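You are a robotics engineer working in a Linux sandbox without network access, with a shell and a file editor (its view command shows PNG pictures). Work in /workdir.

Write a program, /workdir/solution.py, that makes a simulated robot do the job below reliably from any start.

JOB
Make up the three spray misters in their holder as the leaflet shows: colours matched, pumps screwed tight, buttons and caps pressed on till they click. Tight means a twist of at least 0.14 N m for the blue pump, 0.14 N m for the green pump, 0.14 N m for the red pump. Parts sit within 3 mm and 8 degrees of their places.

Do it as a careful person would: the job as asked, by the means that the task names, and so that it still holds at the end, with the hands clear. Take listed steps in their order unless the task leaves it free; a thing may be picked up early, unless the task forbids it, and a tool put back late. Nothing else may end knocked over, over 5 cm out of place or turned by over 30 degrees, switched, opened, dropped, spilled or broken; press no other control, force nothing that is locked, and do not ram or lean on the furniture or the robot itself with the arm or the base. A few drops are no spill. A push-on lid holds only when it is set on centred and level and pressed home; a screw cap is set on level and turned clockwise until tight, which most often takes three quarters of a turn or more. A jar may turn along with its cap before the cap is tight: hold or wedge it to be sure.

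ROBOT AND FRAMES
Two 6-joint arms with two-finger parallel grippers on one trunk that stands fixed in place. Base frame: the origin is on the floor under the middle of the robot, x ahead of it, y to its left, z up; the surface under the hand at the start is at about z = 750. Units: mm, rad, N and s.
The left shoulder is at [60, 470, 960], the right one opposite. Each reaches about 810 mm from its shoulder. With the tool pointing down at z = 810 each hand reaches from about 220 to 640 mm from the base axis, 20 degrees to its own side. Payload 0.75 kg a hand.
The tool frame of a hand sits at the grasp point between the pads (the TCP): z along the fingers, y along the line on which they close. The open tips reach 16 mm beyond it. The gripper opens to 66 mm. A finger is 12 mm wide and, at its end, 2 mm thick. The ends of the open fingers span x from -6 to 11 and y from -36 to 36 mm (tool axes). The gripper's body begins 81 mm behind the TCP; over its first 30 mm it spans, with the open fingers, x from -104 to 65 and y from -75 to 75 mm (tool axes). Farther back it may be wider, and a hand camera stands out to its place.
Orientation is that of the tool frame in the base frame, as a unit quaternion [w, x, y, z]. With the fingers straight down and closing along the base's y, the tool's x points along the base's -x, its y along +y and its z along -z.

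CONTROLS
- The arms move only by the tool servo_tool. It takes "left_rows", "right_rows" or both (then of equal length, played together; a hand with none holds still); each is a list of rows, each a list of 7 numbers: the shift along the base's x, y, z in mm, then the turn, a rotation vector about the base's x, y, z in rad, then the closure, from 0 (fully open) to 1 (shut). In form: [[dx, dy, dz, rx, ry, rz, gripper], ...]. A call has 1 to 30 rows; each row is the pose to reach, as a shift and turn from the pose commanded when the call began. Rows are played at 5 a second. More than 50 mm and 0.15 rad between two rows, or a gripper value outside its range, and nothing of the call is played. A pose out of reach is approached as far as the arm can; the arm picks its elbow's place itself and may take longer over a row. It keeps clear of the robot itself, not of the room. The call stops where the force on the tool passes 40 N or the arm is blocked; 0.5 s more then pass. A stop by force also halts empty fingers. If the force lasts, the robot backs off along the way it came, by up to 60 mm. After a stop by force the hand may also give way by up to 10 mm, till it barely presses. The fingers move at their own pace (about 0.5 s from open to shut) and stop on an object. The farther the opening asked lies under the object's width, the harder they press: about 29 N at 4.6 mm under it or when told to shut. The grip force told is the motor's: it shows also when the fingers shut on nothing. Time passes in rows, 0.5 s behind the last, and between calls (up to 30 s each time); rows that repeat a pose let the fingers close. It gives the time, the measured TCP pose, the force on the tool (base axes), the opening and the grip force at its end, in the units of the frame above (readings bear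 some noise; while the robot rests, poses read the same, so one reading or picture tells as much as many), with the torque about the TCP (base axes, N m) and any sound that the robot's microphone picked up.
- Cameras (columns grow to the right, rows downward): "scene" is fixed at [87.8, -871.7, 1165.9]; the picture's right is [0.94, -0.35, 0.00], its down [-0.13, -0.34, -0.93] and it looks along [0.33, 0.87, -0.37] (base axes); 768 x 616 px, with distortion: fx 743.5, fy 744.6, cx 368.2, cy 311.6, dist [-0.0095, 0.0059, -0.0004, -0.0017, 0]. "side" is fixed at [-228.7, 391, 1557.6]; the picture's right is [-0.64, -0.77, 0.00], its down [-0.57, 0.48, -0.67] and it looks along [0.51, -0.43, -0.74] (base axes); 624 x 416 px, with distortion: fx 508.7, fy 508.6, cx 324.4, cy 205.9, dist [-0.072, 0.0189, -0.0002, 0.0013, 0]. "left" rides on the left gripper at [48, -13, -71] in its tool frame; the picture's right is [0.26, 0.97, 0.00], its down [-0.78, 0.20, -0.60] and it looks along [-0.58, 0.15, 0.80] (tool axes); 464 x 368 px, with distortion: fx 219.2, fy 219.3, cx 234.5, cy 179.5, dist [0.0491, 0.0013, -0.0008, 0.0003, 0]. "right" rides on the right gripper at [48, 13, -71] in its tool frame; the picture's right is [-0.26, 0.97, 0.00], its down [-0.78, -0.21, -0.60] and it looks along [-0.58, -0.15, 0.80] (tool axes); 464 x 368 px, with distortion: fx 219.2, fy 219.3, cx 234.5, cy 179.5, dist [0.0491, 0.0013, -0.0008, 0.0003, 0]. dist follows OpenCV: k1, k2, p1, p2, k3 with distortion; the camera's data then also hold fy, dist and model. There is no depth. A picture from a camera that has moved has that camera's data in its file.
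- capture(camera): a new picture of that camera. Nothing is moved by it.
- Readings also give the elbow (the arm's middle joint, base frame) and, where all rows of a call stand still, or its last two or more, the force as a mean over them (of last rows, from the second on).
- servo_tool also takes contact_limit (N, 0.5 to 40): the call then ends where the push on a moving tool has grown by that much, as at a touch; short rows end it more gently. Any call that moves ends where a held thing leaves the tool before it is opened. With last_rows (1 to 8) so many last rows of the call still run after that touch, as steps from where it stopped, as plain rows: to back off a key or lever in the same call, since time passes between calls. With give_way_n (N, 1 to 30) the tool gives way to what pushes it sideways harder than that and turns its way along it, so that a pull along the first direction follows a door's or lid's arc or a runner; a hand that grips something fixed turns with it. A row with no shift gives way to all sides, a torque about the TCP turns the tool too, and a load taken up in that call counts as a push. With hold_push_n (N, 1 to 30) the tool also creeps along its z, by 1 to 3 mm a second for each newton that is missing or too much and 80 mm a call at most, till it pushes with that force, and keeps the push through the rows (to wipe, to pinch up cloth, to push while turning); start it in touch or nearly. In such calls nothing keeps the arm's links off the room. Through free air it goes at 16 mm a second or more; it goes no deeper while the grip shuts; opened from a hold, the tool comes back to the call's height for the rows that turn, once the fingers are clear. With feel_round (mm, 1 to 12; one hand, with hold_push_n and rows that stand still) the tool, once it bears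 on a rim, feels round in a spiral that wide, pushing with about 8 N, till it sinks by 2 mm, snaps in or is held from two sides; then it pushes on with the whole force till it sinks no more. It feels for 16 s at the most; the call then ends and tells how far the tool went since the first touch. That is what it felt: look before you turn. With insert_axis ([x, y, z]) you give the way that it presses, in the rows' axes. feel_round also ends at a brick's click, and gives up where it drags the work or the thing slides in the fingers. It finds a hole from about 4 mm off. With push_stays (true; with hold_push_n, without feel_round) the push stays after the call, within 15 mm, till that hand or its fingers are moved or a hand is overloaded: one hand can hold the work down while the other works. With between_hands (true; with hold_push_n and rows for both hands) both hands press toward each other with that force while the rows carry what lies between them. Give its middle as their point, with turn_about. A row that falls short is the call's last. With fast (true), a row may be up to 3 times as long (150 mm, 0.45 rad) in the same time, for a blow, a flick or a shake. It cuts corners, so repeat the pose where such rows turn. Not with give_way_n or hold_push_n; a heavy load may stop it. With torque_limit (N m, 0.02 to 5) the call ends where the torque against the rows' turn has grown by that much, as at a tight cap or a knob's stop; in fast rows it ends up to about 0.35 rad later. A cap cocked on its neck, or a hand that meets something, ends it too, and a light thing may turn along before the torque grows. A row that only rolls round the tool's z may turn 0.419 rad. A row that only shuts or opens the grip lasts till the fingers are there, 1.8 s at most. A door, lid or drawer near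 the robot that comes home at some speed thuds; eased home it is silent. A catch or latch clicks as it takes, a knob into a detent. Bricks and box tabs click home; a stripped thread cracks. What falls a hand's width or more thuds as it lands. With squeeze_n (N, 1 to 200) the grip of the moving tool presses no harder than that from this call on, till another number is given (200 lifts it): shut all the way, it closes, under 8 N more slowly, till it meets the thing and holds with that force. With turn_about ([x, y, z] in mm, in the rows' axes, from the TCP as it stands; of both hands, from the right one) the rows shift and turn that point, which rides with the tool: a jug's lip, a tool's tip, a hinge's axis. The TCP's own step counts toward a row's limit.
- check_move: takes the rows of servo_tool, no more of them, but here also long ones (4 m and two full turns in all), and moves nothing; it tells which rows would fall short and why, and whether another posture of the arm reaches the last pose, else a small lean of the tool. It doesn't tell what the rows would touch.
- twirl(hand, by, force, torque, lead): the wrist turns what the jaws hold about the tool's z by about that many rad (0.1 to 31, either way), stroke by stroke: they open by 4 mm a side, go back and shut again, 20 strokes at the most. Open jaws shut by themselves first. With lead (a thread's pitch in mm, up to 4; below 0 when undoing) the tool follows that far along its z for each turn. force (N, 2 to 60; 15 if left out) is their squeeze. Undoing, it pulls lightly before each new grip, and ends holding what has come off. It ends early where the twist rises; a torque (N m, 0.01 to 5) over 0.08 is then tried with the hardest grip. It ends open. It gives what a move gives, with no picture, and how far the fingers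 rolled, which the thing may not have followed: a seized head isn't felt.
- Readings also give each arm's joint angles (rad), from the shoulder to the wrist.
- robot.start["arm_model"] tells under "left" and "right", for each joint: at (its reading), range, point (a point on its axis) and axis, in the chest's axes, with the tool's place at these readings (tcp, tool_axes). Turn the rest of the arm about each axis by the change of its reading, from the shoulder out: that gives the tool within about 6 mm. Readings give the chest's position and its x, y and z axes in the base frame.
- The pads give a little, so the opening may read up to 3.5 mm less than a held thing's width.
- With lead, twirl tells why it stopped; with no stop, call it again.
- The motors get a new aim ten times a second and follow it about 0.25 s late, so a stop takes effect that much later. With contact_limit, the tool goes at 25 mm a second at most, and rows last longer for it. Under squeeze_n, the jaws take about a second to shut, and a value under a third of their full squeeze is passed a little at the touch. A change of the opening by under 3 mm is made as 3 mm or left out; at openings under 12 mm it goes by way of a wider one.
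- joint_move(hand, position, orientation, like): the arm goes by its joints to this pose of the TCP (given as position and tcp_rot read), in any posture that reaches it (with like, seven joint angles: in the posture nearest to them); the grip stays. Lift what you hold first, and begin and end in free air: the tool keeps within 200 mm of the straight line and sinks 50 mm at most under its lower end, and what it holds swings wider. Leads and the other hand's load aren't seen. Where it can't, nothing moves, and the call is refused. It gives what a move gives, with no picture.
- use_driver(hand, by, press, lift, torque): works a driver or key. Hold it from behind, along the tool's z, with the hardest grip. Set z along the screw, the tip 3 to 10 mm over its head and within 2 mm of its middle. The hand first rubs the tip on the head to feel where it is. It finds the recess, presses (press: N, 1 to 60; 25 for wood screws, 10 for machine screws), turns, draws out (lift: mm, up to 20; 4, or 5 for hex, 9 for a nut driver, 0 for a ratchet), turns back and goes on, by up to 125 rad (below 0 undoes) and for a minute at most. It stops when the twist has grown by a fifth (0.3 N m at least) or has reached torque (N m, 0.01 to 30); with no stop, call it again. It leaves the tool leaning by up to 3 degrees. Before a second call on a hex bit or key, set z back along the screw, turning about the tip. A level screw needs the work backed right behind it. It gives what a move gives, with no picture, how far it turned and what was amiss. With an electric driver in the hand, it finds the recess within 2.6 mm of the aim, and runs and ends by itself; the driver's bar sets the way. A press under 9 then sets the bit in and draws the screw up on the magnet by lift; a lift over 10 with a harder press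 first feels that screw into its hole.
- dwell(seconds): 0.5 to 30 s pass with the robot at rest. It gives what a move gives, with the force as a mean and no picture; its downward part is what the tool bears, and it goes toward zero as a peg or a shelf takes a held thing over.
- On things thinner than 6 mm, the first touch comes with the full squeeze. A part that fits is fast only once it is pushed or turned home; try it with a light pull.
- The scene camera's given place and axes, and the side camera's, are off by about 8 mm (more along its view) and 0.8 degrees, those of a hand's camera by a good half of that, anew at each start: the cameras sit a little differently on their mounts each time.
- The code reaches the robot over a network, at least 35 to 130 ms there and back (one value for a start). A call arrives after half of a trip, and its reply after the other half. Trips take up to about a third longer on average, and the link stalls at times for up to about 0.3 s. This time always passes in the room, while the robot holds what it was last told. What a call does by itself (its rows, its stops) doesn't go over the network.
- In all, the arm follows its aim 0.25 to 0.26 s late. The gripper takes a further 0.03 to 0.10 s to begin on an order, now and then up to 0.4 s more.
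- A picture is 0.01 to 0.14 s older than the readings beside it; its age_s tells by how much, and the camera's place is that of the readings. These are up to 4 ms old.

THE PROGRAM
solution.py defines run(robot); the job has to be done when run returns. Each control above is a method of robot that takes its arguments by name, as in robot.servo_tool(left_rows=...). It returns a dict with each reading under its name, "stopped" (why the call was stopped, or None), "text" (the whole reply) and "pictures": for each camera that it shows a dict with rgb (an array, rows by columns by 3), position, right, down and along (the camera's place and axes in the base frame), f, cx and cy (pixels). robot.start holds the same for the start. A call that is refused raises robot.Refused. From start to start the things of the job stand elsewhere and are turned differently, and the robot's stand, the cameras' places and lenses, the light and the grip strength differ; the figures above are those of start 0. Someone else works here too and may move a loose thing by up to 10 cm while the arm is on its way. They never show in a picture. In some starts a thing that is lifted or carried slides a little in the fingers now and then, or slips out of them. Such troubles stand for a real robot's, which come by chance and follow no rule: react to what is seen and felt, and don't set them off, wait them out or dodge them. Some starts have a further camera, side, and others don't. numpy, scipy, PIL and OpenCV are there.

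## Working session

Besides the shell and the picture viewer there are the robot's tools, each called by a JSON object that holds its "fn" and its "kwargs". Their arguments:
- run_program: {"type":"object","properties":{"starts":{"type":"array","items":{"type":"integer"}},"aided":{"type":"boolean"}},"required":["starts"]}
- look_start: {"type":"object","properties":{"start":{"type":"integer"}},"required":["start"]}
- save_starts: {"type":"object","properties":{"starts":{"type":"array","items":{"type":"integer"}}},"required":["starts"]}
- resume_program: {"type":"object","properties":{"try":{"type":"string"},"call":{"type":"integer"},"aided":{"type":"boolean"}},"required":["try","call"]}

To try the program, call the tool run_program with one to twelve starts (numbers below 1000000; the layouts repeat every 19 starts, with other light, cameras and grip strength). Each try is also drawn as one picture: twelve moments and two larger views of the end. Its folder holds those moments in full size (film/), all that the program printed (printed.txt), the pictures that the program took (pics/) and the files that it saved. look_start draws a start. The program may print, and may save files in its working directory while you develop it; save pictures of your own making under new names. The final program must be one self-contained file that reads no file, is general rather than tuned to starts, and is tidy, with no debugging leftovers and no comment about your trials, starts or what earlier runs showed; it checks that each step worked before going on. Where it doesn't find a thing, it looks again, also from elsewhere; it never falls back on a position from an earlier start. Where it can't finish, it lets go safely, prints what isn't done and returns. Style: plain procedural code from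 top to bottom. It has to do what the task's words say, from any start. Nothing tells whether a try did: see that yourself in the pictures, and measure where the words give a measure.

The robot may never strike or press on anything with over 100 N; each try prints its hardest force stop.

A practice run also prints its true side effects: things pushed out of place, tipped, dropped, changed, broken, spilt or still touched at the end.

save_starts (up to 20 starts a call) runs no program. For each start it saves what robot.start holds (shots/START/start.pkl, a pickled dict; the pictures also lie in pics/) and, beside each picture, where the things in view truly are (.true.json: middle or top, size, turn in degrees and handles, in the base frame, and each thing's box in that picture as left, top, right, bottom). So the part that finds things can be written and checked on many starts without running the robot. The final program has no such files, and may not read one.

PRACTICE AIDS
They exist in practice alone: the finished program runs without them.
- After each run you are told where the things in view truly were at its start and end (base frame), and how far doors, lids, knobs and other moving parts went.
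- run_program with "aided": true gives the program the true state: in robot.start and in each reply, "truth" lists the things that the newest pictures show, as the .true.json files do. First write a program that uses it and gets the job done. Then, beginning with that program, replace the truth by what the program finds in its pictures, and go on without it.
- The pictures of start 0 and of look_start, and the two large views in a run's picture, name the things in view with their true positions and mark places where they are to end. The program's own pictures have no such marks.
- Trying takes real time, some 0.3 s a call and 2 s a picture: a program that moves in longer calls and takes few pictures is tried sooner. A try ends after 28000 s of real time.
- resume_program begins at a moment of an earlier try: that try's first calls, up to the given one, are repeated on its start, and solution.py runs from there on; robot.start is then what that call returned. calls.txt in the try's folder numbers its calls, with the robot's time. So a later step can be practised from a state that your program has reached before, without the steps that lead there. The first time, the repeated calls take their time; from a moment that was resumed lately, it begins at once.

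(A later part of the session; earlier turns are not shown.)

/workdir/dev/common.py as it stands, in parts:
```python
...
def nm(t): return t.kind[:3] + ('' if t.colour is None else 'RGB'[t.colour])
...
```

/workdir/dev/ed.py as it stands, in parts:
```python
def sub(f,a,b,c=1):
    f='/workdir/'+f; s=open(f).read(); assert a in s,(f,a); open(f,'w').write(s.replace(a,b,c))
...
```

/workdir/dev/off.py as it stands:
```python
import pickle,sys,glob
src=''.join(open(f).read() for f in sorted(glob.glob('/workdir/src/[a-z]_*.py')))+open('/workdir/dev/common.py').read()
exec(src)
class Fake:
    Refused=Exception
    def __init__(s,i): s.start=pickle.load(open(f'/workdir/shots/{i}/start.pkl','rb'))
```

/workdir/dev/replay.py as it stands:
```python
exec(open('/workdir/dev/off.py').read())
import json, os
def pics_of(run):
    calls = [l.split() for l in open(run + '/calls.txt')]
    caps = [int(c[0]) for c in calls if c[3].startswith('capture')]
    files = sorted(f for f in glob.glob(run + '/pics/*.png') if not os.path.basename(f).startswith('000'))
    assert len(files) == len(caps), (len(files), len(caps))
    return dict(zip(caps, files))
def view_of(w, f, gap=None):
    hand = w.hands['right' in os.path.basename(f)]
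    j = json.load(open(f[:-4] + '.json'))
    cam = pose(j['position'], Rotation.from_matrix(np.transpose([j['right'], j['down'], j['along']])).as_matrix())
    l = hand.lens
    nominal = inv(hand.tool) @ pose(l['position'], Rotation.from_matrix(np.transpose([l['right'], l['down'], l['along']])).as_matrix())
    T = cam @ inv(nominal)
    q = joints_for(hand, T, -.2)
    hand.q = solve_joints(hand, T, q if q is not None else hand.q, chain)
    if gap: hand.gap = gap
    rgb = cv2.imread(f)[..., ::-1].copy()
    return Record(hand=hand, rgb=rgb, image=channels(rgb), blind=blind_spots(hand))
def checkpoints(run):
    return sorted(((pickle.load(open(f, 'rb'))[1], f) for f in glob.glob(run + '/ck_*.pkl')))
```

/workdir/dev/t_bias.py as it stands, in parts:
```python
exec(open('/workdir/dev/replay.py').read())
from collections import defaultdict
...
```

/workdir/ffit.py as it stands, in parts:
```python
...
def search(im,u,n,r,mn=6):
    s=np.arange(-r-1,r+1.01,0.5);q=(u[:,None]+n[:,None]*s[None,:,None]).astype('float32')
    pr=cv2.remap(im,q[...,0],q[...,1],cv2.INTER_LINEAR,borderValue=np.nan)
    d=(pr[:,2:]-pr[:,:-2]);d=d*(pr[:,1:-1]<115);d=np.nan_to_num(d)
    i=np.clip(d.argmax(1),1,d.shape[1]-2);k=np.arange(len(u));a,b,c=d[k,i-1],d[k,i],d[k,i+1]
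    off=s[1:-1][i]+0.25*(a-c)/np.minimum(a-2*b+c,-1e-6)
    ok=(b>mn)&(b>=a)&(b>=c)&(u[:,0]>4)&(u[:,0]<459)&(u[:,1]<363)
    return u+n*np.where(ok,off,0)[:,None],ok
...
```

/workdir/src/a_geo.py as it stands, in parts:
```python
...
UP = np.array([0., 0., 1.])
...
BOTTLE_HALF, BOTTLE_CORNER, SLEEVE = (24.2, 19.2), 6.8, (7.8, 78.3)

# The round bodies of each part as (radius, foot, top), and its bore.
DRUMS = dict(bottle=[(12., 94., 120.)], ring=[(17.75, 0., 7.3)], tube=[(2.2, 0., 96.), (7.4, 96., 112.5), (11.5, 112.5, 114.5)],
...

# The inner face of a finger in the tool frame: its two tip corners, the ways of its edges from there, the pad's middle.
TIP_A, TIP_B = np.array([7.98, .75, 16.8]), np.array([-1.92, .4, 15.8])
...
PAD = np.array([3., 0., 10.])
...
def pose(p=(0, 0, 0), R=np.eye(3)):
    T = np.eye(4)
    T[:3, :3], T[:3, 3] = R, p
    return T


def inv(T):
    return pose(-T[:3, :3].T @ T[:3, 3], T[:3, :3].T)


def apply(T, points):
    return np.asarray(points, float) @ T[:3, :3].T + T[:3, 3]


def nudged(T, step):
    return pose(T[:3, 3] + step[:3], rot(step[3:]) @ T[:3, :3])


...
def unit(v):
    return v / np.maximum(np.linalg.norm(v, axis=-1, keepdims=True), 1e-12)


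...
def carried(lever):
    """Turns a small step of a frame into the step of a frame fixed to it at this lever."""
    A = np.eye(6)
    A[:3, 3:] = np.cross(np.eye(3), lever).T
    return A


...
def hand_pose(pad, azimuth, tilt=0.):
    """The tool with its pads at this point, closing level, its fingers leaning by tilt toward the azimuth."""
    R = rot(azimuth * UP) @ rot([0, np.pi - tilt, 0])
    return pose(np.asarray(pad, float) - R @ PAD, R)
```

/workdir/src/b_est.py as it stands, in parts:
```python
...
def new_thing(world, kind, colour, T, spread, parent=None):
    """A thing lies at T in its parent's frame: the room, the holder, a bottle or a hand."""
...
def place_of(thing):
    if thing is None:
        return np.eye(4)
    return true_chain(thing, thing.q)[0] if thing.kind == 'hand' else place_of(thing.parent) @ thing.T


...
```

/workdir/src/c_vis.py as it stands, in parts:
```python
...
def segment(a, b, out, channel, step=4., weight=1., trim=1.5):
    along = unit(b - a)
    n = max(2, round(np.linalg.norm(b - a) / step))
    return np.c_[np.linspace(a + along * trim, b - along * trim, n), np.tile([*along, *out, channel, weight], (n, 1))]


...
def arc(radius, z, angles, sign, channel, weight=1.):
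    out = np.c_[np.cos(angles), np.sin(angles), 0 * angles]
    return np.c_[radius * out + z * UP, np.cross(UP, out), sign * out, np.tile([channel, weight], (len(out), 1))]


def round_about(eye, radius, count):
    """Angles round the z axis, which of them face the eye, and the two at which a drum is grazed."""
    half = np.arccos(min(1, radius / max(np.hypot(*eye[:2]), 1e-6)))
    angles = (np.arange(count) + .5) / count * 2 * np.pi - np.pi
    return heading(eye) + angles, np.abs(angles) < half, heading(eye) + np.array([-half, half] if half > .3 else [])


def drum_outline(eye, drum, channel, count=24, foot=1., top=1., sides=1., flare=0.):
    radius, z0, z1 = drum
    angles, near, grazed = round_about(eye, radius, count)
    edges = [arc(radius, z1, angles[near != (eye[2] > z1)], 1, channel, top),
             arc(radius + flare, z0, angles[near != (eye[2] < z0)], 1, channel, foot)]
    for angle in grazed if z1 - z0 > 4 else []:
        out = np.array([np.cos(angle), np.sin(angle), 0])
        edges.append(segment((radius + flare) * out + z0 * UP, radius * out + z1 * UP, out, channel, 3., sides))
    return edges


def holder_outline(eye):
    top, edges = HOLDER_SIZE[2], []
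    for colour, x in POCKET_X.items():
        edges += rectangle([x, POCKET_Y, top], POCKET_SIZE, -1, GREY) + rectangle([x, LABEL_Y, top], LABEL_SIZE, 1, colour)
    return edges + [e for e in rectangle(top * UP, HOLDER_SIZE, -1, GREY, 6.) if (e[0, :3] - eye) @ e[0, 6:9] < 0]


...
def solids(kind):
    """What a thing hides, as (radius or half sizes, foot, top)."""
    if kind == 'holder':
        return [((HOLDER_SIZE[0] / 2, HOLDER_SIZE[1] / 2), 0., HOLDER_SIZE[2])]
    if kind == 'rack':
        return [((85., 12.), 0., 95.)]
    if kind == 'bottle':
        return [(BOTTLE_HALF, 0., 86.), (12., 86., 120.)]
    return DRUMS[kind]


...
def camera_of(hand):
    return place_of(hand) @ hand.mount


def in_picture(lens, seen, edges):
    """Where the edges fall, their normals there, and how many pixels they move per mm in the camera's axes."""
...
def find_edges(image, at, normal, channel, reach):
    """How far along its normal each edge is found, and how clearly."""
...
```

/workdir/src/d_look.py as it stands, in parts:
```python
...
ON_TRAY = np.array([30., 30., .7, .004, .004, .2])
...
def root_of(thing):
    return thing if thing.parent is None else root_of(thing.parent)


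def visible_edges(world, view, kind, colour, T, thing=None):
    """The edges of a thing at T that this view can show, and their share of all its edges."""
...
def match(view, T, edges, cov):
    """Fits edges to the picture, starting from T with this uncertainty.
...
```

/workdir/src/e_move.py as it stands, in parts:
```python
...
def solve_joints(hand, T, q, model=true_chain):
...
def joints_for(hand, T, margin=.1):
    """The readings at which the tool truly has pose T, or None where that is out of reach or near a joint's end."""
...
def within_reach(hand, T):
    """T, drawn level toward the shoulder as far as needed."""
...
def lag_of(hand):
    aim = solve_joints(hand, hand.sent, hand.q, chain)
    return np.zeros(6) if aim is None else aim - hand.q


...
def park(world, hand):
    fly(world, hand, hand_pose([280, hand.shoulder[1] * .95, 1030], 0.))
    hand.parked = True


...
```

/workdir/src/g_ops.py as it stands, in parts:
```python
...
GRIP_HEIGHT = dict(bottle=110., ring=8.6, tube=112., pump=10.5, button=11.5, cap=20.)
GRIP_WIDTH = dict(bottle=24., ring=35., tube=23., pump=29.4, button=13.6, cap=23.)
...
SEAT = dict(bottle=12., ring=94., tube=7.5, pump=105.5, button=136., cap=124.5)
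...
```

```bash
cd /workdir; sed -n '46,58p;88,94p' runs/017_start12/calls.txt | cut -c1-200 | tr '\n' ';'; cat > /tmp/a.py <<'E'
exec(open('/workdir/dev/off.py').read())
np.set_printoptions(precision=2)
w,n=pickle.load(open('/workdir/runs/017_start12/ck_survey.pkl','rb'))
for h in w.hands:
    print(h.name,h.parked,place_of(h)[:3,3],h.q,h.range.T, joints_for(h,hand_pose([280, h.shoulder[1] * .95, 1030], 0.)), h.shoulder)
w,n=pickle.load(open('/workdir/runs/017_start12/ck_bottle2.pkl','rb'))
print(n)
for h in w.hands:
    print(h.name,h.parked,place_of(h)[:3,3],h.q, joints_for(h,hand_pose([280, h.shoulder[1] * .95, 1030], 0.)), h.shoulder, h.error)
E
python /tmp/a.py
```

```text
46 63.4 s servo_tool;47 63.4 s capture;48 69.8 s servo_tool;49 74.0 s servo_tool;50 74.1 s capture;51 75.3 s servo_tool;52 75.3 s capture;53 76.7 s servo_tool;54 80.3 s servo_tool;55 80.4 s capture;56 81.8 s servo_tool;57 82.5 s servo_tool;58 83.3 s servo_tool;88 107.8 s servo_tool;89 107.8 s capture;90 108.8 s servo_tool;91 109.6 s servo_tool;92 109.6 s capture;93 111.1 s servo_tool;94 111.9 s servo_tool;left False [ 379.51   34.79 1026.08] [ 0.92  0.57  0.86  0.02  1.57 -0.08] [[-3.05 -1.82  0.03 -3.05 -1.83 -3.05]
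 [ 3.05  1.22  3.11  3.05  2.2   3.05]] [ 0.12 -0.44  2.08 -0.02  1.52  0.11] [ 60.  469.8 959.9]
right True [ 288.69 -452.59 1044.54] [ 0.09 -0.49  2.11 -0.02  1.42  0.06] [[-3.05 -1.82  0.03 -3.05 -1.83 -3.05]
 [ 3.05  1.22  3.11  3.05  2.2   3.05]] [ 0.12 -0.49  2.12 -0.02  1.43  0.09] [  60.  -470.2  959.9]
177
left True [ 316.02  662.75 1075.14] [-0.54 -0.14  1.69 -0.14  1.62 -1.35] [ 0.13 -0.44  2.08 -0.02  1.52  0.12] [ 60.  469.8 959.9] [-0.01  0.02 -0.03  0.02 -0.02  0.    0.01 -0.03  0.05  0.01 -3.7   6.    3.04  0.01  0.   -0.05  0.97 -0.82  0.   -0.    0.    0.01 -0.01  0.    0.    0.   -0.  ]
right False [399.4    2.47 912.25] [ 0.98  1.12  0.2  -0.03  1.81 -0.32] [ 0.12 -0.5   2.12 -0.02  1.44  0.09] [  60.  -470.2  959.9] [-0.02  0.04 -0.05  0.03  0.04  0.01  0.02 -0.06  0.    0.05  6.62  0.29 12.74 -0.    0.01  2.31 -0.58 -0.4   0.01  0.    0.    0.81 -0.8   2.83  0.    0.   -0.  ]
```

View /workdir/runs/017_start12/film.png

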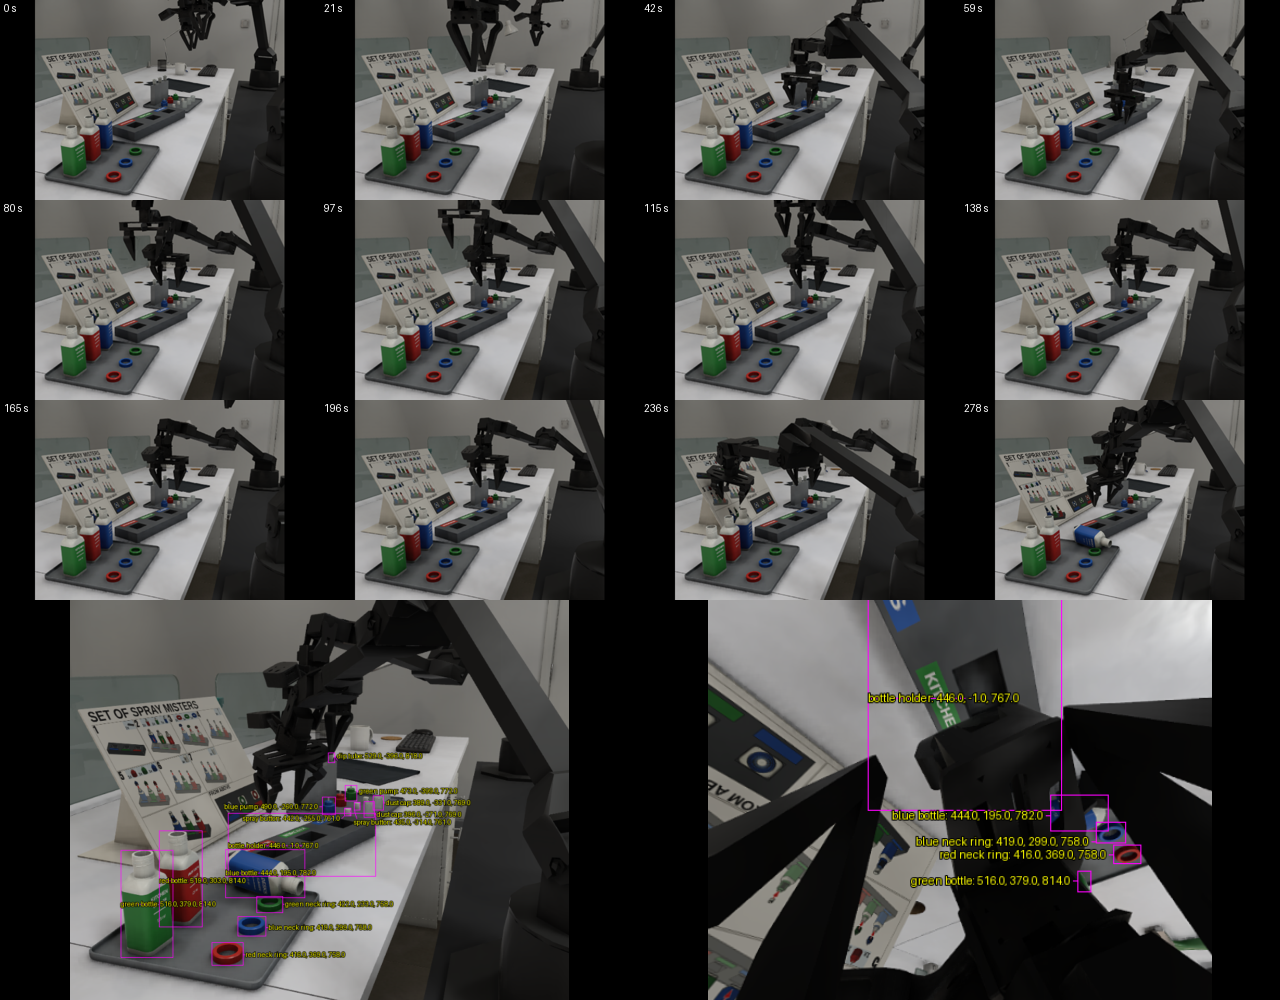

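```bash
cd /workdir; cat > /tmp/a.py <<'E'
exec(open('/workdir/dev/off.py').read())
np.set_printoptions(precision=2)
w,n=pickle.load(open('/workdir/runs/017_start12/ck_bottle2.pkl','rb'))
h=w.hands[1]
def send(world,hand,poses,**k):
    print(len(poses)); [print(T[:3,3]) for T in poses[:4]+poses[-2:]]
park(w,h)
print(h.sent, h.sag, lag_of(h))
E
python /tmp/a.py; grep -n "STOP\|Refus" runs/017_start12/log.txt | head -3; sed -n 1,30p runs/017_start12/printed.txt | cut -c1-200 | head -20
```

```text
20
[383.84  17.3  928.64]
[378.15   8.7  947.21]
[390.44 -12.26 971.09]
[406.99 -38.8  988.16]
[ 279.3  -449.25 1026.75]
[ 279.3  -449.25 1026.75]
[[  -0.8    -0.59    0.09  294.28]
 [  -0.59    0.81    0.04 -122.62]
 [  -0.1    -0.02   -1.   1025.92]
 [   0.      0.      0.      1.  ]] [ 0.01 -0.01  0.04 -0.01 -0.03  0.01] [ 0.02 -0.97  1.3  -0.02 -0.4   0.7 ]
86:[186] STOPPED servo_tool stopped in row 25 (left hand): the force on the tool passed its limit at 40 N (the readings are from after the stop) (hand on the other arm); the commanded pose is now the measured one | t: 222.4 left hand out of reach, approached as far as the arm can: row 25 (row 25: the arm is stretched; short by 4.0 mm and 0.017 rad) stops so far: 1, the hardest at 40 N stopped in row 25 (left hand): the force on the tool passed its limit at 40 N (the readings are from after the stop) (hand on the other arm); the commanded pose is now the measured one
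98:[206] STOPPED servo_tool stopped in row 4 (left hand): the force on the tool passed its limit at 40 N (the readings are from after the stop); the commanded pose is now the measured one | t: 242.2 stops so far: 2, the hardest at 40 N stopped in row 4 (left hand): the force on the tool passed its limit at 40 N (the readings are from after the stop); the commanded pose is now the measured one
100:[208] STOPPED servo_tool stopped in row 4 (left hand): the force on the tool passed its limit at 44 N (the readings are from after the stop); the commanded pose is now the measured one | t: 244.6 stops so far: 3, the hardest at 44 N stopped in row 4 (left hand): the force on the tool passed its limit at 44 N (the readings are from after the stop); the commanded pose is now the measured one
holder: something is in the way of the hand
holder: something is in the way of the hand
blue bottle: stopped in row 25 (left hand): the force on the tool passed its limit at 40 N (the readings are from after the stop) (hand on the other arm); the commanded pose is now the measured one
blue bottle: stopped in row 4 (left hand): the force on the tool passed its limit at 40 N (the readings are from after the stop); the commanded pose is now the measured one
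blue bottle: stopped in row 4 (left hand): the force on the tool passed its limit at 44 N (the readings are from after the stop); the commanded pose is now the measured one
blue bottle: stopped in row 4 (left hand): the force on the tool passed its limit at 40 N (the readings are from after the stop); the commanded pose is now the measured one
blue bottle: something is in the way of the hand
blue bottle: stopped in row 10 (left hand): the force on the tool passed its limit at 40 N (the readings are from after the stop) (hand on the other arm); the commanded pose is now the measured one
blue bottle: something is in the way of the hand
gave up at the blue bottle
Not done: red bottle, green bottle, blue bottle, red ring, green ring, blue ring, red tube, green tube, blue tube, red pump, green pump, blue pump, red button, green button, blue button, red cap, gree
calls 233 real 356
```

```bash
cd /workdir; python - <<'E'
import re
s=open('dev/replay.py').read()
a=s.index('def pics_of'); b=s.index('def view_of')
s=s[:a]+'''def pics_of(run):
    fs = [f for f in glob.glob(run + '/pics/*.png') if not os.path.basename(f).startswith('000')]
    caps = [int(l.split()[0]) for l in open(run + '/calls.txt') if l.split()[3].startswith('capture')]
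    fs.sort(key=lambda f: int(os.path.basename(f).split('_')[0]))
    assert len(fs) == len(caps), (len(fs), len(caps))
    return dict(zip(caps, fs))
'''+s[b:]
open('dev/replay.py','w').write(s)
E
grep -e "LOWERED" -e "gap [0-9.]*$" -e plan runs/017_start19/log.txt | cut -c1-60 | tr '\n' ';' | cut -c1-3000
cat > /tmp/z.py <<'E'
exec(open('/workdir/dev/replay.py').read())
out=[]
for a in sys.argv[1:]:
    run,n=a.split(':'); n=int(n)
    p=pics_of('/workdir/runs/'+run); n=min(p,key=lambda k:abs(k-n))
    im=cv2.imread(p[n])[45:195,170:300]
    im=cv2.resize((255*(im/255)**.8).astype('uint8'),None,fx=3.3,fy=3.3,interpolation=cv2.INTER_CUBIC)
    cv2.putText(im,str(n),(5,20),0,.6,(0,255,255),2); out.append(im)
while len(out)%4: out.append(0*out[0])
cv2.imwrite('/tmp/m.png',np.vstack([np.hstack(out[i:i+4]) for i in range(0,len(out),4)]))
E
```

```text
[22] plan botR 1 left [-24.1   0. ];[36] gap 20.4;[53] LOWERED botR 0.0 [  5.7 -10.1   0.5];[56] plan botR 0 right [57.7  0. ];[70] gap 20.7;[98] LOWERED botR 0.5 [1.1 0.4 2.6];[101] plan botG 1 left [-12.9   0. ];[117] gap 20.7;[139] LOWERED botG -0.5 [ 5.1 -8.9  5.2];[143] plan botB 2 left [-33.8   0. ];[158] gap 20.7;[176] LOWERED botB 19.4 [ 1.6 -2.8  9.3];[205] LOWERED botB 0.1 [ 0.8 -1.   1. ];[208] plan rinR 1 left [-18.1   0. ];[223] gap 33.7;[252] LOWERED rinR 1.4 [ 3.2 -7.3  5.7];[256] plan rinR 0 right [57.7  0. ];[271] gap 33.7;[300] LOWERED rinR 1.4 [0.4 0.9 4.7];[303] plan rinG 1 left [-41.2   0. ];[319] gap 34.0;[346] LOWERED rinG 1.0 [ 3.2 -7.1  3.9];[349] plan rinB 2 left [-30.9   0. ];[364] gap 34.3;[389] LOWERED rinB 1.4 [-0.2 -0.7  3.6];[392] plan tub 2 right [369.2  20. ];[407] gap 21.8;[446] LOWERED tub 7.7 [-0.4 -0.1  1.8];[449] plan tub 1 right [16.2  0. ];[464] gap 20.7;[501] LOWERED tub 7.5 [-1.7 -0.4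  4.9];[504] plan tub 0 right [7.5 0. ];[519] gap 21.8;[557] LOWERED tub 7.3 [0.7 0.  2.3];[560] plan pumB 2 right [373.9  10. ];[575] gap 27.9;[604] LOWERED pumB 5.8 [2.6 6.4 9. ];[675] plan pumG 1 right [6.6 0. ];[691] gap 28.2;[708] LOWERED pumG 12.4 [ 3.9  3.7 10.4];[734] LOWERED pumG 13.2 [ 2.6  3.6 11.3];[759] LOWERED pumG 13.3 [ 2.3  2.5 10.5];[785] LOWERED pumG 14.2 [ 1.   0.4 10.3];[812] LOWERED pumG 12.6 [ 2.3  3.5 12.7];[834] LOWERED pumG 9.8 [ 1.4  1.4 10.4];[903] plan pumR 0 right [363.5   0. ];[917] gap 28.6;[940] LOWERED pumR 4.6 [-0.1  2.1  8.7];[1010] plan but 2 right [357.1  10. ];[1024] gap 12.6;[1047] LOWERED but 8.2 [3.5 7.3 9.8];[1063] LOWERED but 8.1 [4.6 8.2 9.9];[1078] LOWERED but 8.1 [3.8 7.5 9.1];[1097] LOWERED but 1.4 [3.8 6.8 7.1];[1101] plan but 1 right [368.1   0. ];[1116] gap 12.9;[1136] LOWERED but 1.6 [1.3 0.2 7.2];[1141] plan but 0 right [32.9  0. ];[1157] gap 13.3;[1177] LOWERED but 2.0 [-1.  -0.1  4.7];[1180] plan cap 2 right [33.6 10. ];[1195] gap 22.4;[1225] LOWERED cap 2.0 [4.3 9.7 5.3];[1235] plan cap 1 right [22.3  0. ];[1250] gap 22.1;[1278] LOWERED cap 0.9 [ 3.   3.7 11.6];[1282] plan cap 0 right [8.6 0. ];[1297] gap 22.1;[1327] LOWERED cap 1.6 [3.1 3.  6.7];
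```

```bash
cd /workdir; python /tmp/z.py 017_start19:120 017_start19:326 017_start19:476 017_start19:490 017_start19:696 017_start19:706 017_start19:1121 017_start19:1128 017_start19:1255 017_start19:1265 017_start19:1140 017_start19:900
```

```text
(no output)
```

View /tmp/m.png

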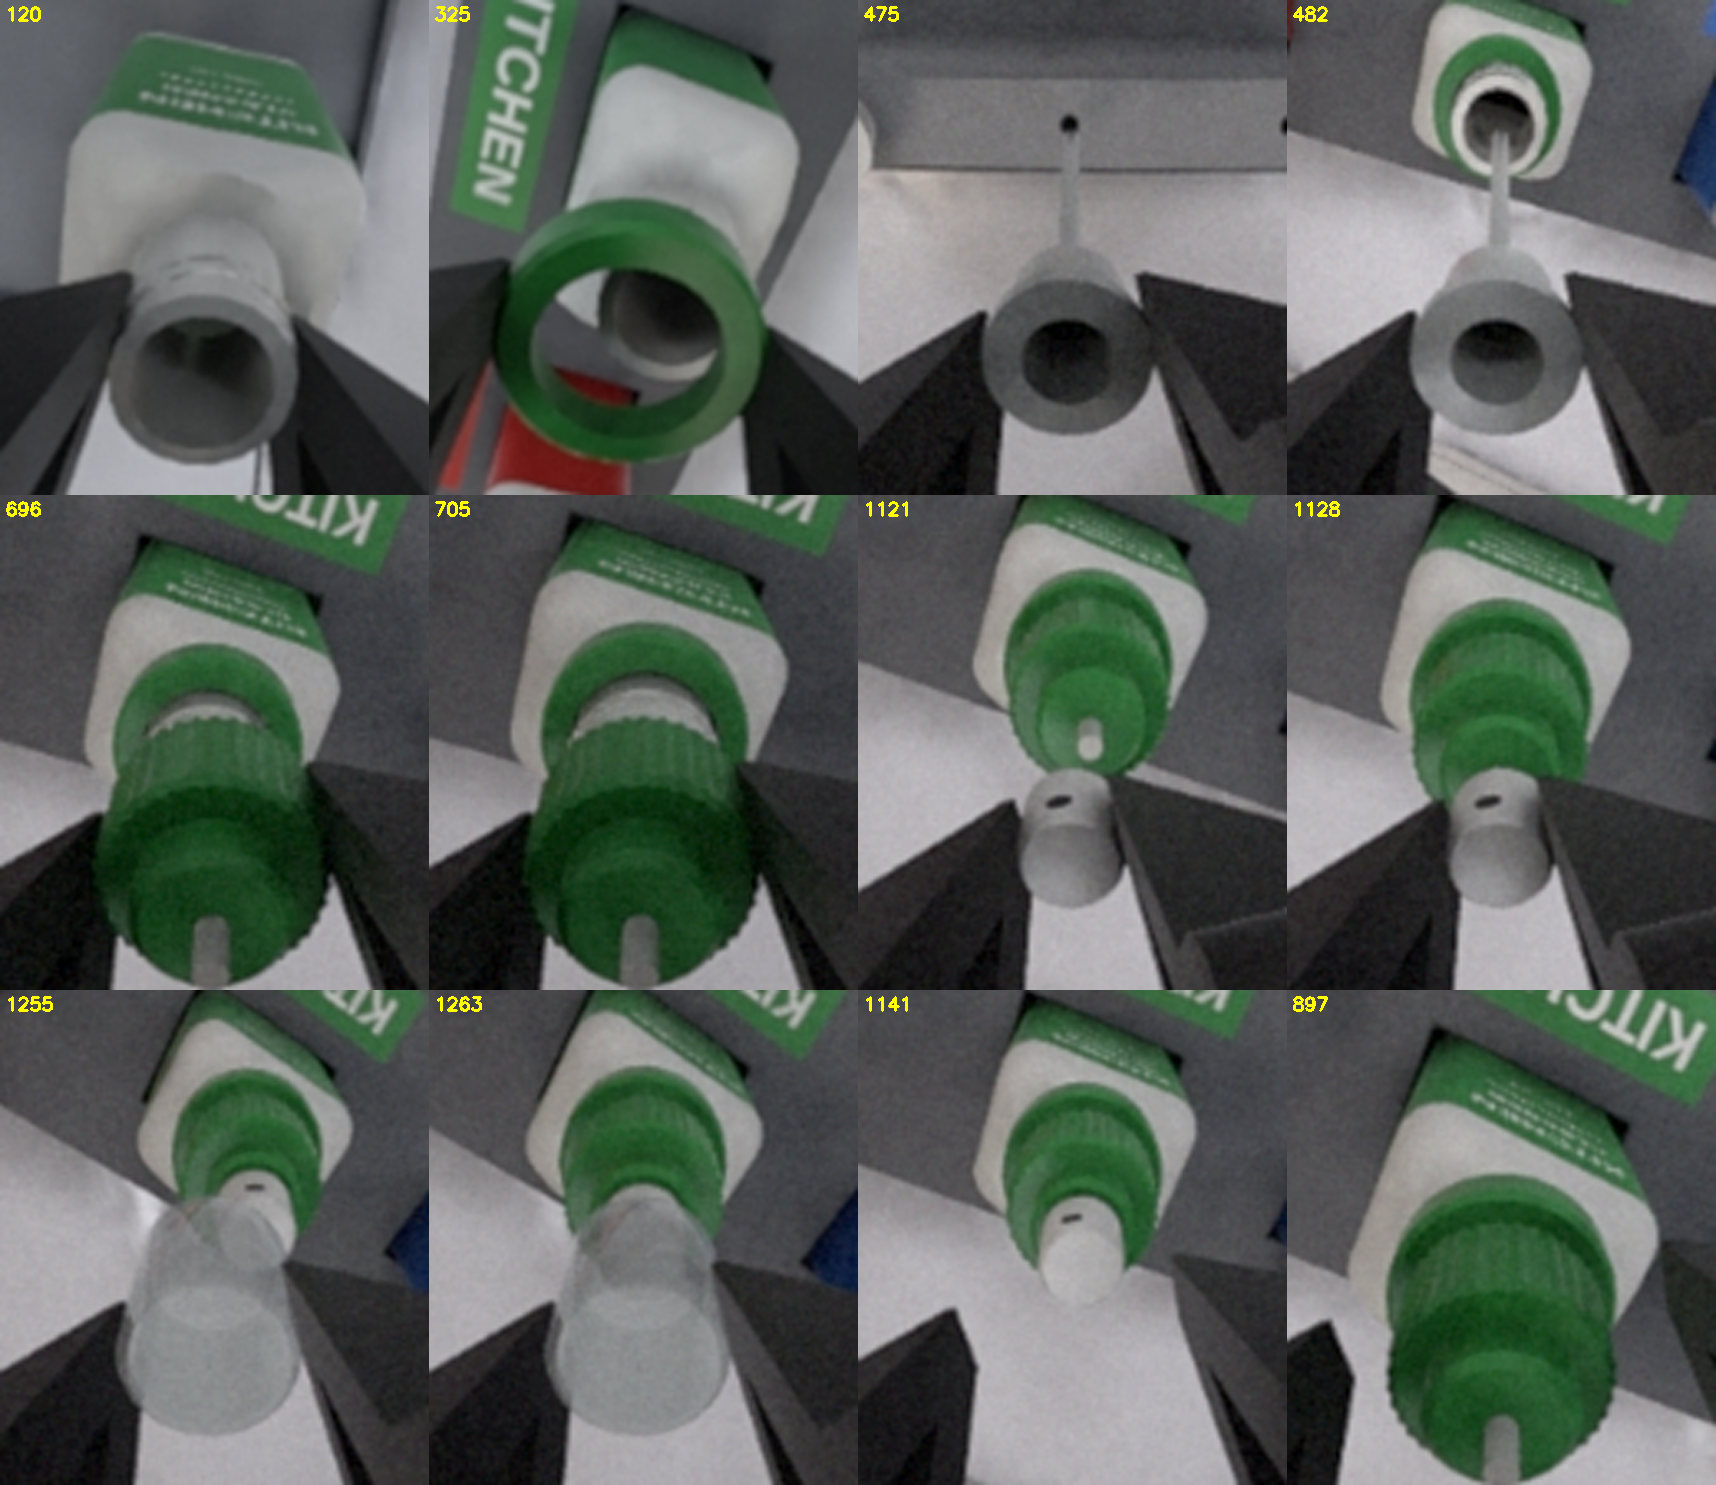

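```bash
cd /workdir; rm -rf src_v2; cp -r src src_v2; cat dev/ed.py; python - <<'E'
exec(open('/workdir/dev/ed.py').read())
import re
p='/workdir/src/a_geo.py'; s=open(p).read()
a=s.index('# The round bodies'); b=s.index('# The inner face')
s=s[:a]+'''# The round bodies of each part as (radius, foot, top, chamfer at the top), and its bore.
DRUMS = dict(bottle=[(12., 94., 120., 0.)], ring=[(17.9, 0., 9., 1.3)],
             tube=[(2.2, 0., 96., 0.), (7.4, 96., 112.5, 0.), (11.5, 112.5, 114.5, 0.)],
             pump=[(15., 0., 19., 1.3), (10.1, 19., 26.8, 0.), (2., 26.8, 36.7, 0.)],
             button=[(6.8, 0., 14.5, 0.)], cap=[(11., 0., 29., 0.)])
BORE = dict(bottle=9.15, ring=12.6, tube=6.25)

'''+s[b:]
open(p,'w').write(s)
p='/workdir/src/c_vis.py'; s=open(p).read()
a=s.index('def drum_outline'); b=s.index('def holder_outline')
s=s[:a]+'''def drum_outline(eye, drum, channel, count=24, foot=1., top=1., sides=1., flare=0.):
    radius, z0, z1, chamfer = drum
    angles, near, grazed = round_about(eye, radius, count)
    rim = near != (eye[2] > z1)
    steep = np.cos(angles) * eye[0] + np.sin(angles) * eye[1] - radius + eye[2] - z1 > 0
    edges = [arc(radius, z1 - chamfer, angles[rim & steep], 1, channel, top), arc(radius - chamfer, z1, angles[rim & ~steep], 1, channel, top),
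             arc(radius + flare, z0, angles[near != (eye[2] < z0)], 1, channel, foot)]
    for angle in grazed if z1 - z0 > 4 else []:
        out = np.array([np.cos(angle), np.sin(angle), 0])
        edges.append(segment((radius + flare) * out + z0 * UP, radius * out + (z1 - chamfer) * UP, out, channel, 3., sides))
    return edges


'''+s[b:]
s=s.replace("""        return [(BOTTLE_HALF, 0., 86.), (12., 86., 120.)]
    return DRUMS[kind]""","""        return [(BOTTLE_HALF, 0., 86.), (12., 86., 120.)]
    return [(radius - chamfer / 2, foot, top - chamfer / 2) for radius, foot, top, chamfer in DRUMS[kind]]""")
open(p,'w').write(s)
E
cat > dev/t_cal.py <<'E'
exec(open('/workdir/dev/replay.py').read())
from collections import defaultdict
KIND = dict(bot='bottle', rin='ring', tub='tube', pum='pump', but='button', cap='cap')
def labels(kind, e):
    """(name, direction) of the shape parameters that move this edge point"""
    out = e[6:9]
    if kind == 'holder':
        if e[9] < 3: return [('label ' + ('x' if abs(out[0]) > .5 else 'y'), out), ('label dy', np.array([0, 1., 0])), ('label z', UP)]
        if abs(e[0]) > 150 or abs(e[1]) > 49: return [('rim ' + ('x' if abs(out[0]) > .5 else 'y'), -out), ('rim z', UP)]
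        return [('pocket ' + ('x' if abs(out[0]) > .5 else 'y'), -out)]
    if kind == 'bottle' and e[9] < 3:
        if abs(e[5]) > .5: return [('sleeve x', np.array([np.sign(e[0]), 0, 0])), ('sleeve y', np.array([0, np.sign(e[1]), 0])), ('sleeve corner', np.array([-np.sign(e[0]), -np.sign(e[1]), 0]) + out)]
        n = np.array([np.sign(e[0]), 0, 0]) if abs(e[4]) > .5 else np.array([0, np.sign(e[1]), 0])
        return [('sleeve top' if e[2] > 40 else 'sleeve foot', UP), ('sleeve x' if n[0] else 'sleeve y', n)]
    rad = unit(e[:3] * [1, 1, 0]); r = np.hypot(*e[:2])
    if abs(e[5]) > .5: return [(f'{kind} side r{r:.0f}', rad)]
    n = f'{kind} ({r:.1f},{e[2]:.1f})'
    return [(n + ' r', rad), (n + ' z', UP)]
def shots(run):
    pics = pics_of(run); cks = checkpoints(run); bad = False; plan = None; stage = 0
    for l in open(run + '/log.txt'):
        m = re.match(r'\[(\d+)\] (\w+) (.*)', l)
        if not m: continue
        n, what, rest = int(m[1]), m[2], m[3]
        if what == 'CHECKPOINT': ck, bad, stage, plan = f'{run}/ck_{rest}.pkl', False, 0, None
        if what in ('DRAG', 'SETBACK'): bad = True
        if what == 'plan':
            if plan: bad = True
            plan = rest.split()
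        if what == 'LOWERED': stage = 1
        if what == 'SEATED': stage = 2
        if what != 'look' or bad or not plan or n not in pics or plan[0].startswith('bot'): continue
        held = re.search(r'gap ([\d.]+) held p=\[(.*)\] ax=\[(.*)\]', rest)
        if stage and held: bad = True; continue
        yield n, pics[n], ck, KIND[plan[0][:3]], plan[0][3:], int(plan[1]), held, stage
def collect(run):
    names = {}; N0 = 140; H = np.zeros((N0, N0)); g = np.zeros(N0); cnt = defaultdict(int); used = 0
    for n, f, ck, kind, col, seat, held, stage in shots(run):
        w = pickle.load(open(ck, 'rb'))[0]
        h = w.hands['right' in os.path.basename(f)]
        v = view_of(w, f, float(held[1]) if held else GRIP_WIDTH[kind] + 16)
        near = w.fitted['bottle', seat]
        if np.linalg.norm(place_of(near)[:2, 3] - apply(place_of(h), PAD)[:2]) > 20 or not held and not stage: continue
        part = next((t for t in w.things if t.kind == kind and t.parent is None and nm(t)[3:] == col), None) or new_thing(w, kind, None, np.eye(4), ON_TRAY)
        w.things = [t for t in w.things if t is part or root_of(t) is w.holder]
        if held:
            p = np.array(held[2].split(), float); ax = np.radians(np.array(held[3].split(), float)); ax = np.r_[ax, -np.sqrt(1 - ax @ ax)]
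            R = np.c_[unit(np.cross([0, 1., 0], ax)), np.zeros(3), ax]; R[:, 1] = np.cross(R[:, 2], R[:, 0])
            part.parent, part.T = h, pose(p - ax * GRIP_HEIGHT[kind], R)
        else:
            if kind == 'pump': continue
            part.parent, part.T = near, pose(SEAT[kind] * UP)
        near.T[2, 3] = 12.
        cam = camera_of(h); ts = [w.holder, near] + [t for t in w.things if t.parent is near] + [part] * bool(held)
        slack = dict(ring=[.7, .7, .02, .002, .002, 1e-4], tube=[.7, .7, .02, .002, .002, 1e-4], pump=[.1, .1, .1, .002, .002, 1e-4], button=[.15, .15, .1, .004, .004, 1e-4], cap=[.15, .15, .1, .004, .004, 1e-4])
        prior = np.concatenate([np.r_[[4.] * 3, [.02] * 3], [1, 1, .01, .002, .002, .03]] + [slack[t.kind] if t.parent is near else [2, 2, 2, .05, .05, .05] for t in ts[2:]])
        x = np.zeros(len(prior)); P0 = place_of(near)[:3, 3]; C0 = cam[:3, 3]
        Es = [visible_edges(w, v, t.kind, t.colour, place_of(t), t)[0] for t in ts]
        if len(Es[0]) < 50: continue
        for reach in 4, 3, 2, 2:
            rows, res, wt, lab = [], [], [], []
            for i, (t, E) in enumerate(zip(ts, Es)):
                if len(E) < 3: continue
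                T = place_of(t); own = T[:3, 3].copy(); inhand = t.parent is h
                if i > 1: T = nudged(T, x[6 * i:6 * i + 6])
                if i and not inhand: T = nudged(T, carried(T[:3, 3] - P0) @ x[6:12])
                if not inhand: T = nudged(T, carried(T[:3, 3] - C0) @ x[:6])
                at, nr, gain = in_picture(h.lens, inv(cam) @ T, E); gain = gain @ cam[:3, :3].T
                miss, clear = find_edges(v.image, at, nr, E[:, 9], reach)
                P = apply(T, E[:, :3]); J = np.zeros((len(E), len(x)))
                if not inhand: J[:, :6] = np.c_[gain, np.cross(P - C0, gain)]
                if i and not inhand: J[:, 6:12] = np.c_[gain, np.cross(P - P0, gain)]
                if i > 1: J[:, 6 * i:6 * i + 6] = np.c_[gain, np.cross(P - own, gain)]
                rows.append(J); res.append(miss + J @ x); wt.append(clear * E[:, 10] / (1 + (2 * miss / reach) ** 2) / .5 ** 2)
                if reach == 2: lab += [[(name, gg @ T[:3, :3] @ d) for name, d in labels(t.kind, e)] + [('px ' + ('colour' if e[9] < 3 else 'grey' if e[9] == 3 else 'either'), 1.)] + [(f'seat {t.kind}', gg[2])] * (i > 0 and not inhand) for e, gg in zip(E, gain)]
            J, r, W = np.vstack(rows), np.concatenate(res), np.concatenate(wt)
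            N = J.T * W @ J + np.diag(1 / prior ** 2); x = np.linalg.solve(N, J.T * W @ r)
        B = np.zeros((len(r), N0))
        for i, ls in enumerate(lab):
            for name, d in ls: B[i, names.setdefault(name, len(names))] = d; cnt[name] += W[i] > 1
        K = np.linalg.solve(N, J.T * W @ B)
        H += B.T * W @ B - (B.T * W @ J) @ K; g += B.T * W @ r - K.T @ (J.T * W @ r); used += 1
    return names, H, g, dict(cnt), used
if __name__ == '__main__':
    from multiprocessing import Pool
    with Pool(2) as p: out = p.map(collect, sys.argv[1:])
    pickle.dump((sys.argv[1:], out), open('/tmp/cal.pkl', 'wb'))
E
cat > dev/t_cal2.py <<'E'
import pickle,numpy as np,sys
runs,out=pickle.load(open('/tmp/cal.pkl','rb'))
allnames=sorted({n for o in out for n in o[0]}); idx={n:i for i,n in enumerate(allnames)}
def tot(os):
    H=np.zeros((len(idx),)*2); g=np.zeros(len(idx)); c=np.zeros(len(idx))
    for names,h,gg,cnt,used in os:
        a=[idx[n] for n in names]; b=list(names.values())
        H[np.ix_(a,a)]+=h[np.ix_(b,b)]; g[a]+=gg[b]; c[a]+=[cnt[n] for n in names]
    return H,g,c
def sd(n):
    for a in sys.argv[1:]:
        if a in n: return .001
    return .15 if n.startswith('px') else .1 if n in('seat bottle',) else .5
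P=np.diag([1/sd(n)**2 for n in allnames])
H,g,c=tot(out); C=np.linalg.inv(H/30+P); d=C@g/30
each=[]
for o in out:
    h,gg,_=tot([o]); each.append(np.linalg.solve(h/10+P,gg/10))
print([ (r[-7:],o[4]) for r,o in zip(runs,out)])
for n,i in idx.items(): print(f'{n:28s} {d[i]:+.2f} +-{C[i,i]**.5:.2f} n={int(c[i]):6d} ', ' '.join(f'{e[i]:+.1f}' for e in each))
E
time OMP_NUM_THREADS=1 python dev/t_cal.py runs/017_start{1,3,7,14,15,19,27} && python dev/t_cal2.py
```

```text
def sub(f,a,b,c=1):
    f='/workdir/'+f; s=open(f).read(); assert a in s,(f,a); open(f,'w').write(s.replace(a,b,c))
def block(f,a,b,new):
    f='/workdir/'+f; s=open(f).read(); i=s.index(a); j=s.index(b,i+1) if b else len(s); open(f,'w').write(s[:i]+new+s[j:])multiprocessing.pool.RemoteTraceback: 
"""
Traceback (most recent call last):
  File "/workdir/dev/t_cal.py", line 43, in collect
    if np.linalg.norm(place_of(near)[:2, 3] - apply(place_of(h), PAD)[:2]) > 20 or not held and not stage: continue
                                                    ~~~~~~~~^^^
  File "<string>", line 219, in place_of
  File "<string>", line 152, in true_chain
  File "<string>", line 140, in chain
TypeError: unsupported operand type(s) for -: 'NoneType' and 'float'
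"""

The above exception was the direct cause of the following exception:

Traceback (most recent call last):
  File "/workdir/dev/t_cal.py", line 86, in <module>
    with Pool(2) as p: out = p.map(collect, sys.argv[1:])
                             ~~~~~^^^^^^^^^^^^^^^^^^^^^^^
TypeError: unsupported operand type(s) for -: 'NoneType' and 'float'

real	0m9.142s
user	0m15.214s
sys	0m0.853s
```

```bash
cd /workdir; python - <<'E'
exec(open('/workdir/dev/ed.py').read())
sub('dev/replay.py',"""    q = joints_for(hand, T, -.2)
    hand.q = solve_joints(hand, T, q if q is not None else hand.q, chain)
""","""    q = joints_for(hand, T, -.2)
    if q is None: q = joints_for(hand, within_reach(hand, T), -.2)
    q = solve_joints(hand, T, q if q is not None else hand.q, chain)
    if q is None: return None
    hand.q = q
""")
sub('dev/t_cal.py',"        near = w.fitted","        if v is None: continue\n        near = w.fitted")
E
time OMP_NUM_THREADS=1 python dev/t_cal.py runs/017_start{1,3,7,14,15,19,27} && python dev/t_cal2.py
```

```text
multiprocessing.pool.RemoteTraceback: 
"""
AttributeError: 'float' object has no attribute 'sqrt'

The above exception was the direct cause of the following exception:

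Traceback (most recent call last):
  File "/workdir/dev/t_cal.py", line 69, in collect
    at, nr, gain = in_picture(h.lens, inv(cam) @ T, E); gain = gain @ cam[:3, :3].T
                   ~~~~~~~~~~^^^^^^^^^^^^^^^^^^^^^^^^^
  File "<string>", line 407, in in_picture
  File "<string>", line 78, in unit
TypeError: loop of ufunc does not support argument 0 of type float which has no callable sqrt method
"""

The above exception was the direct cause of the following exception:

Traceback (most recent call last):
  File "/workdir/dev/t_cal.py", line 87, in <module>
    with Pool(2) as p: out = p.map(collect, sys.argv[1:])
                             ~~~~~^^^^^^^^^^^^^^^^^^^^^^^
TypeError: loop of ufunc does not support argument 0 of type float which has no callable sqrt method

real	0m9.209s
user	0m17.030s
sys	0m0.576s
```

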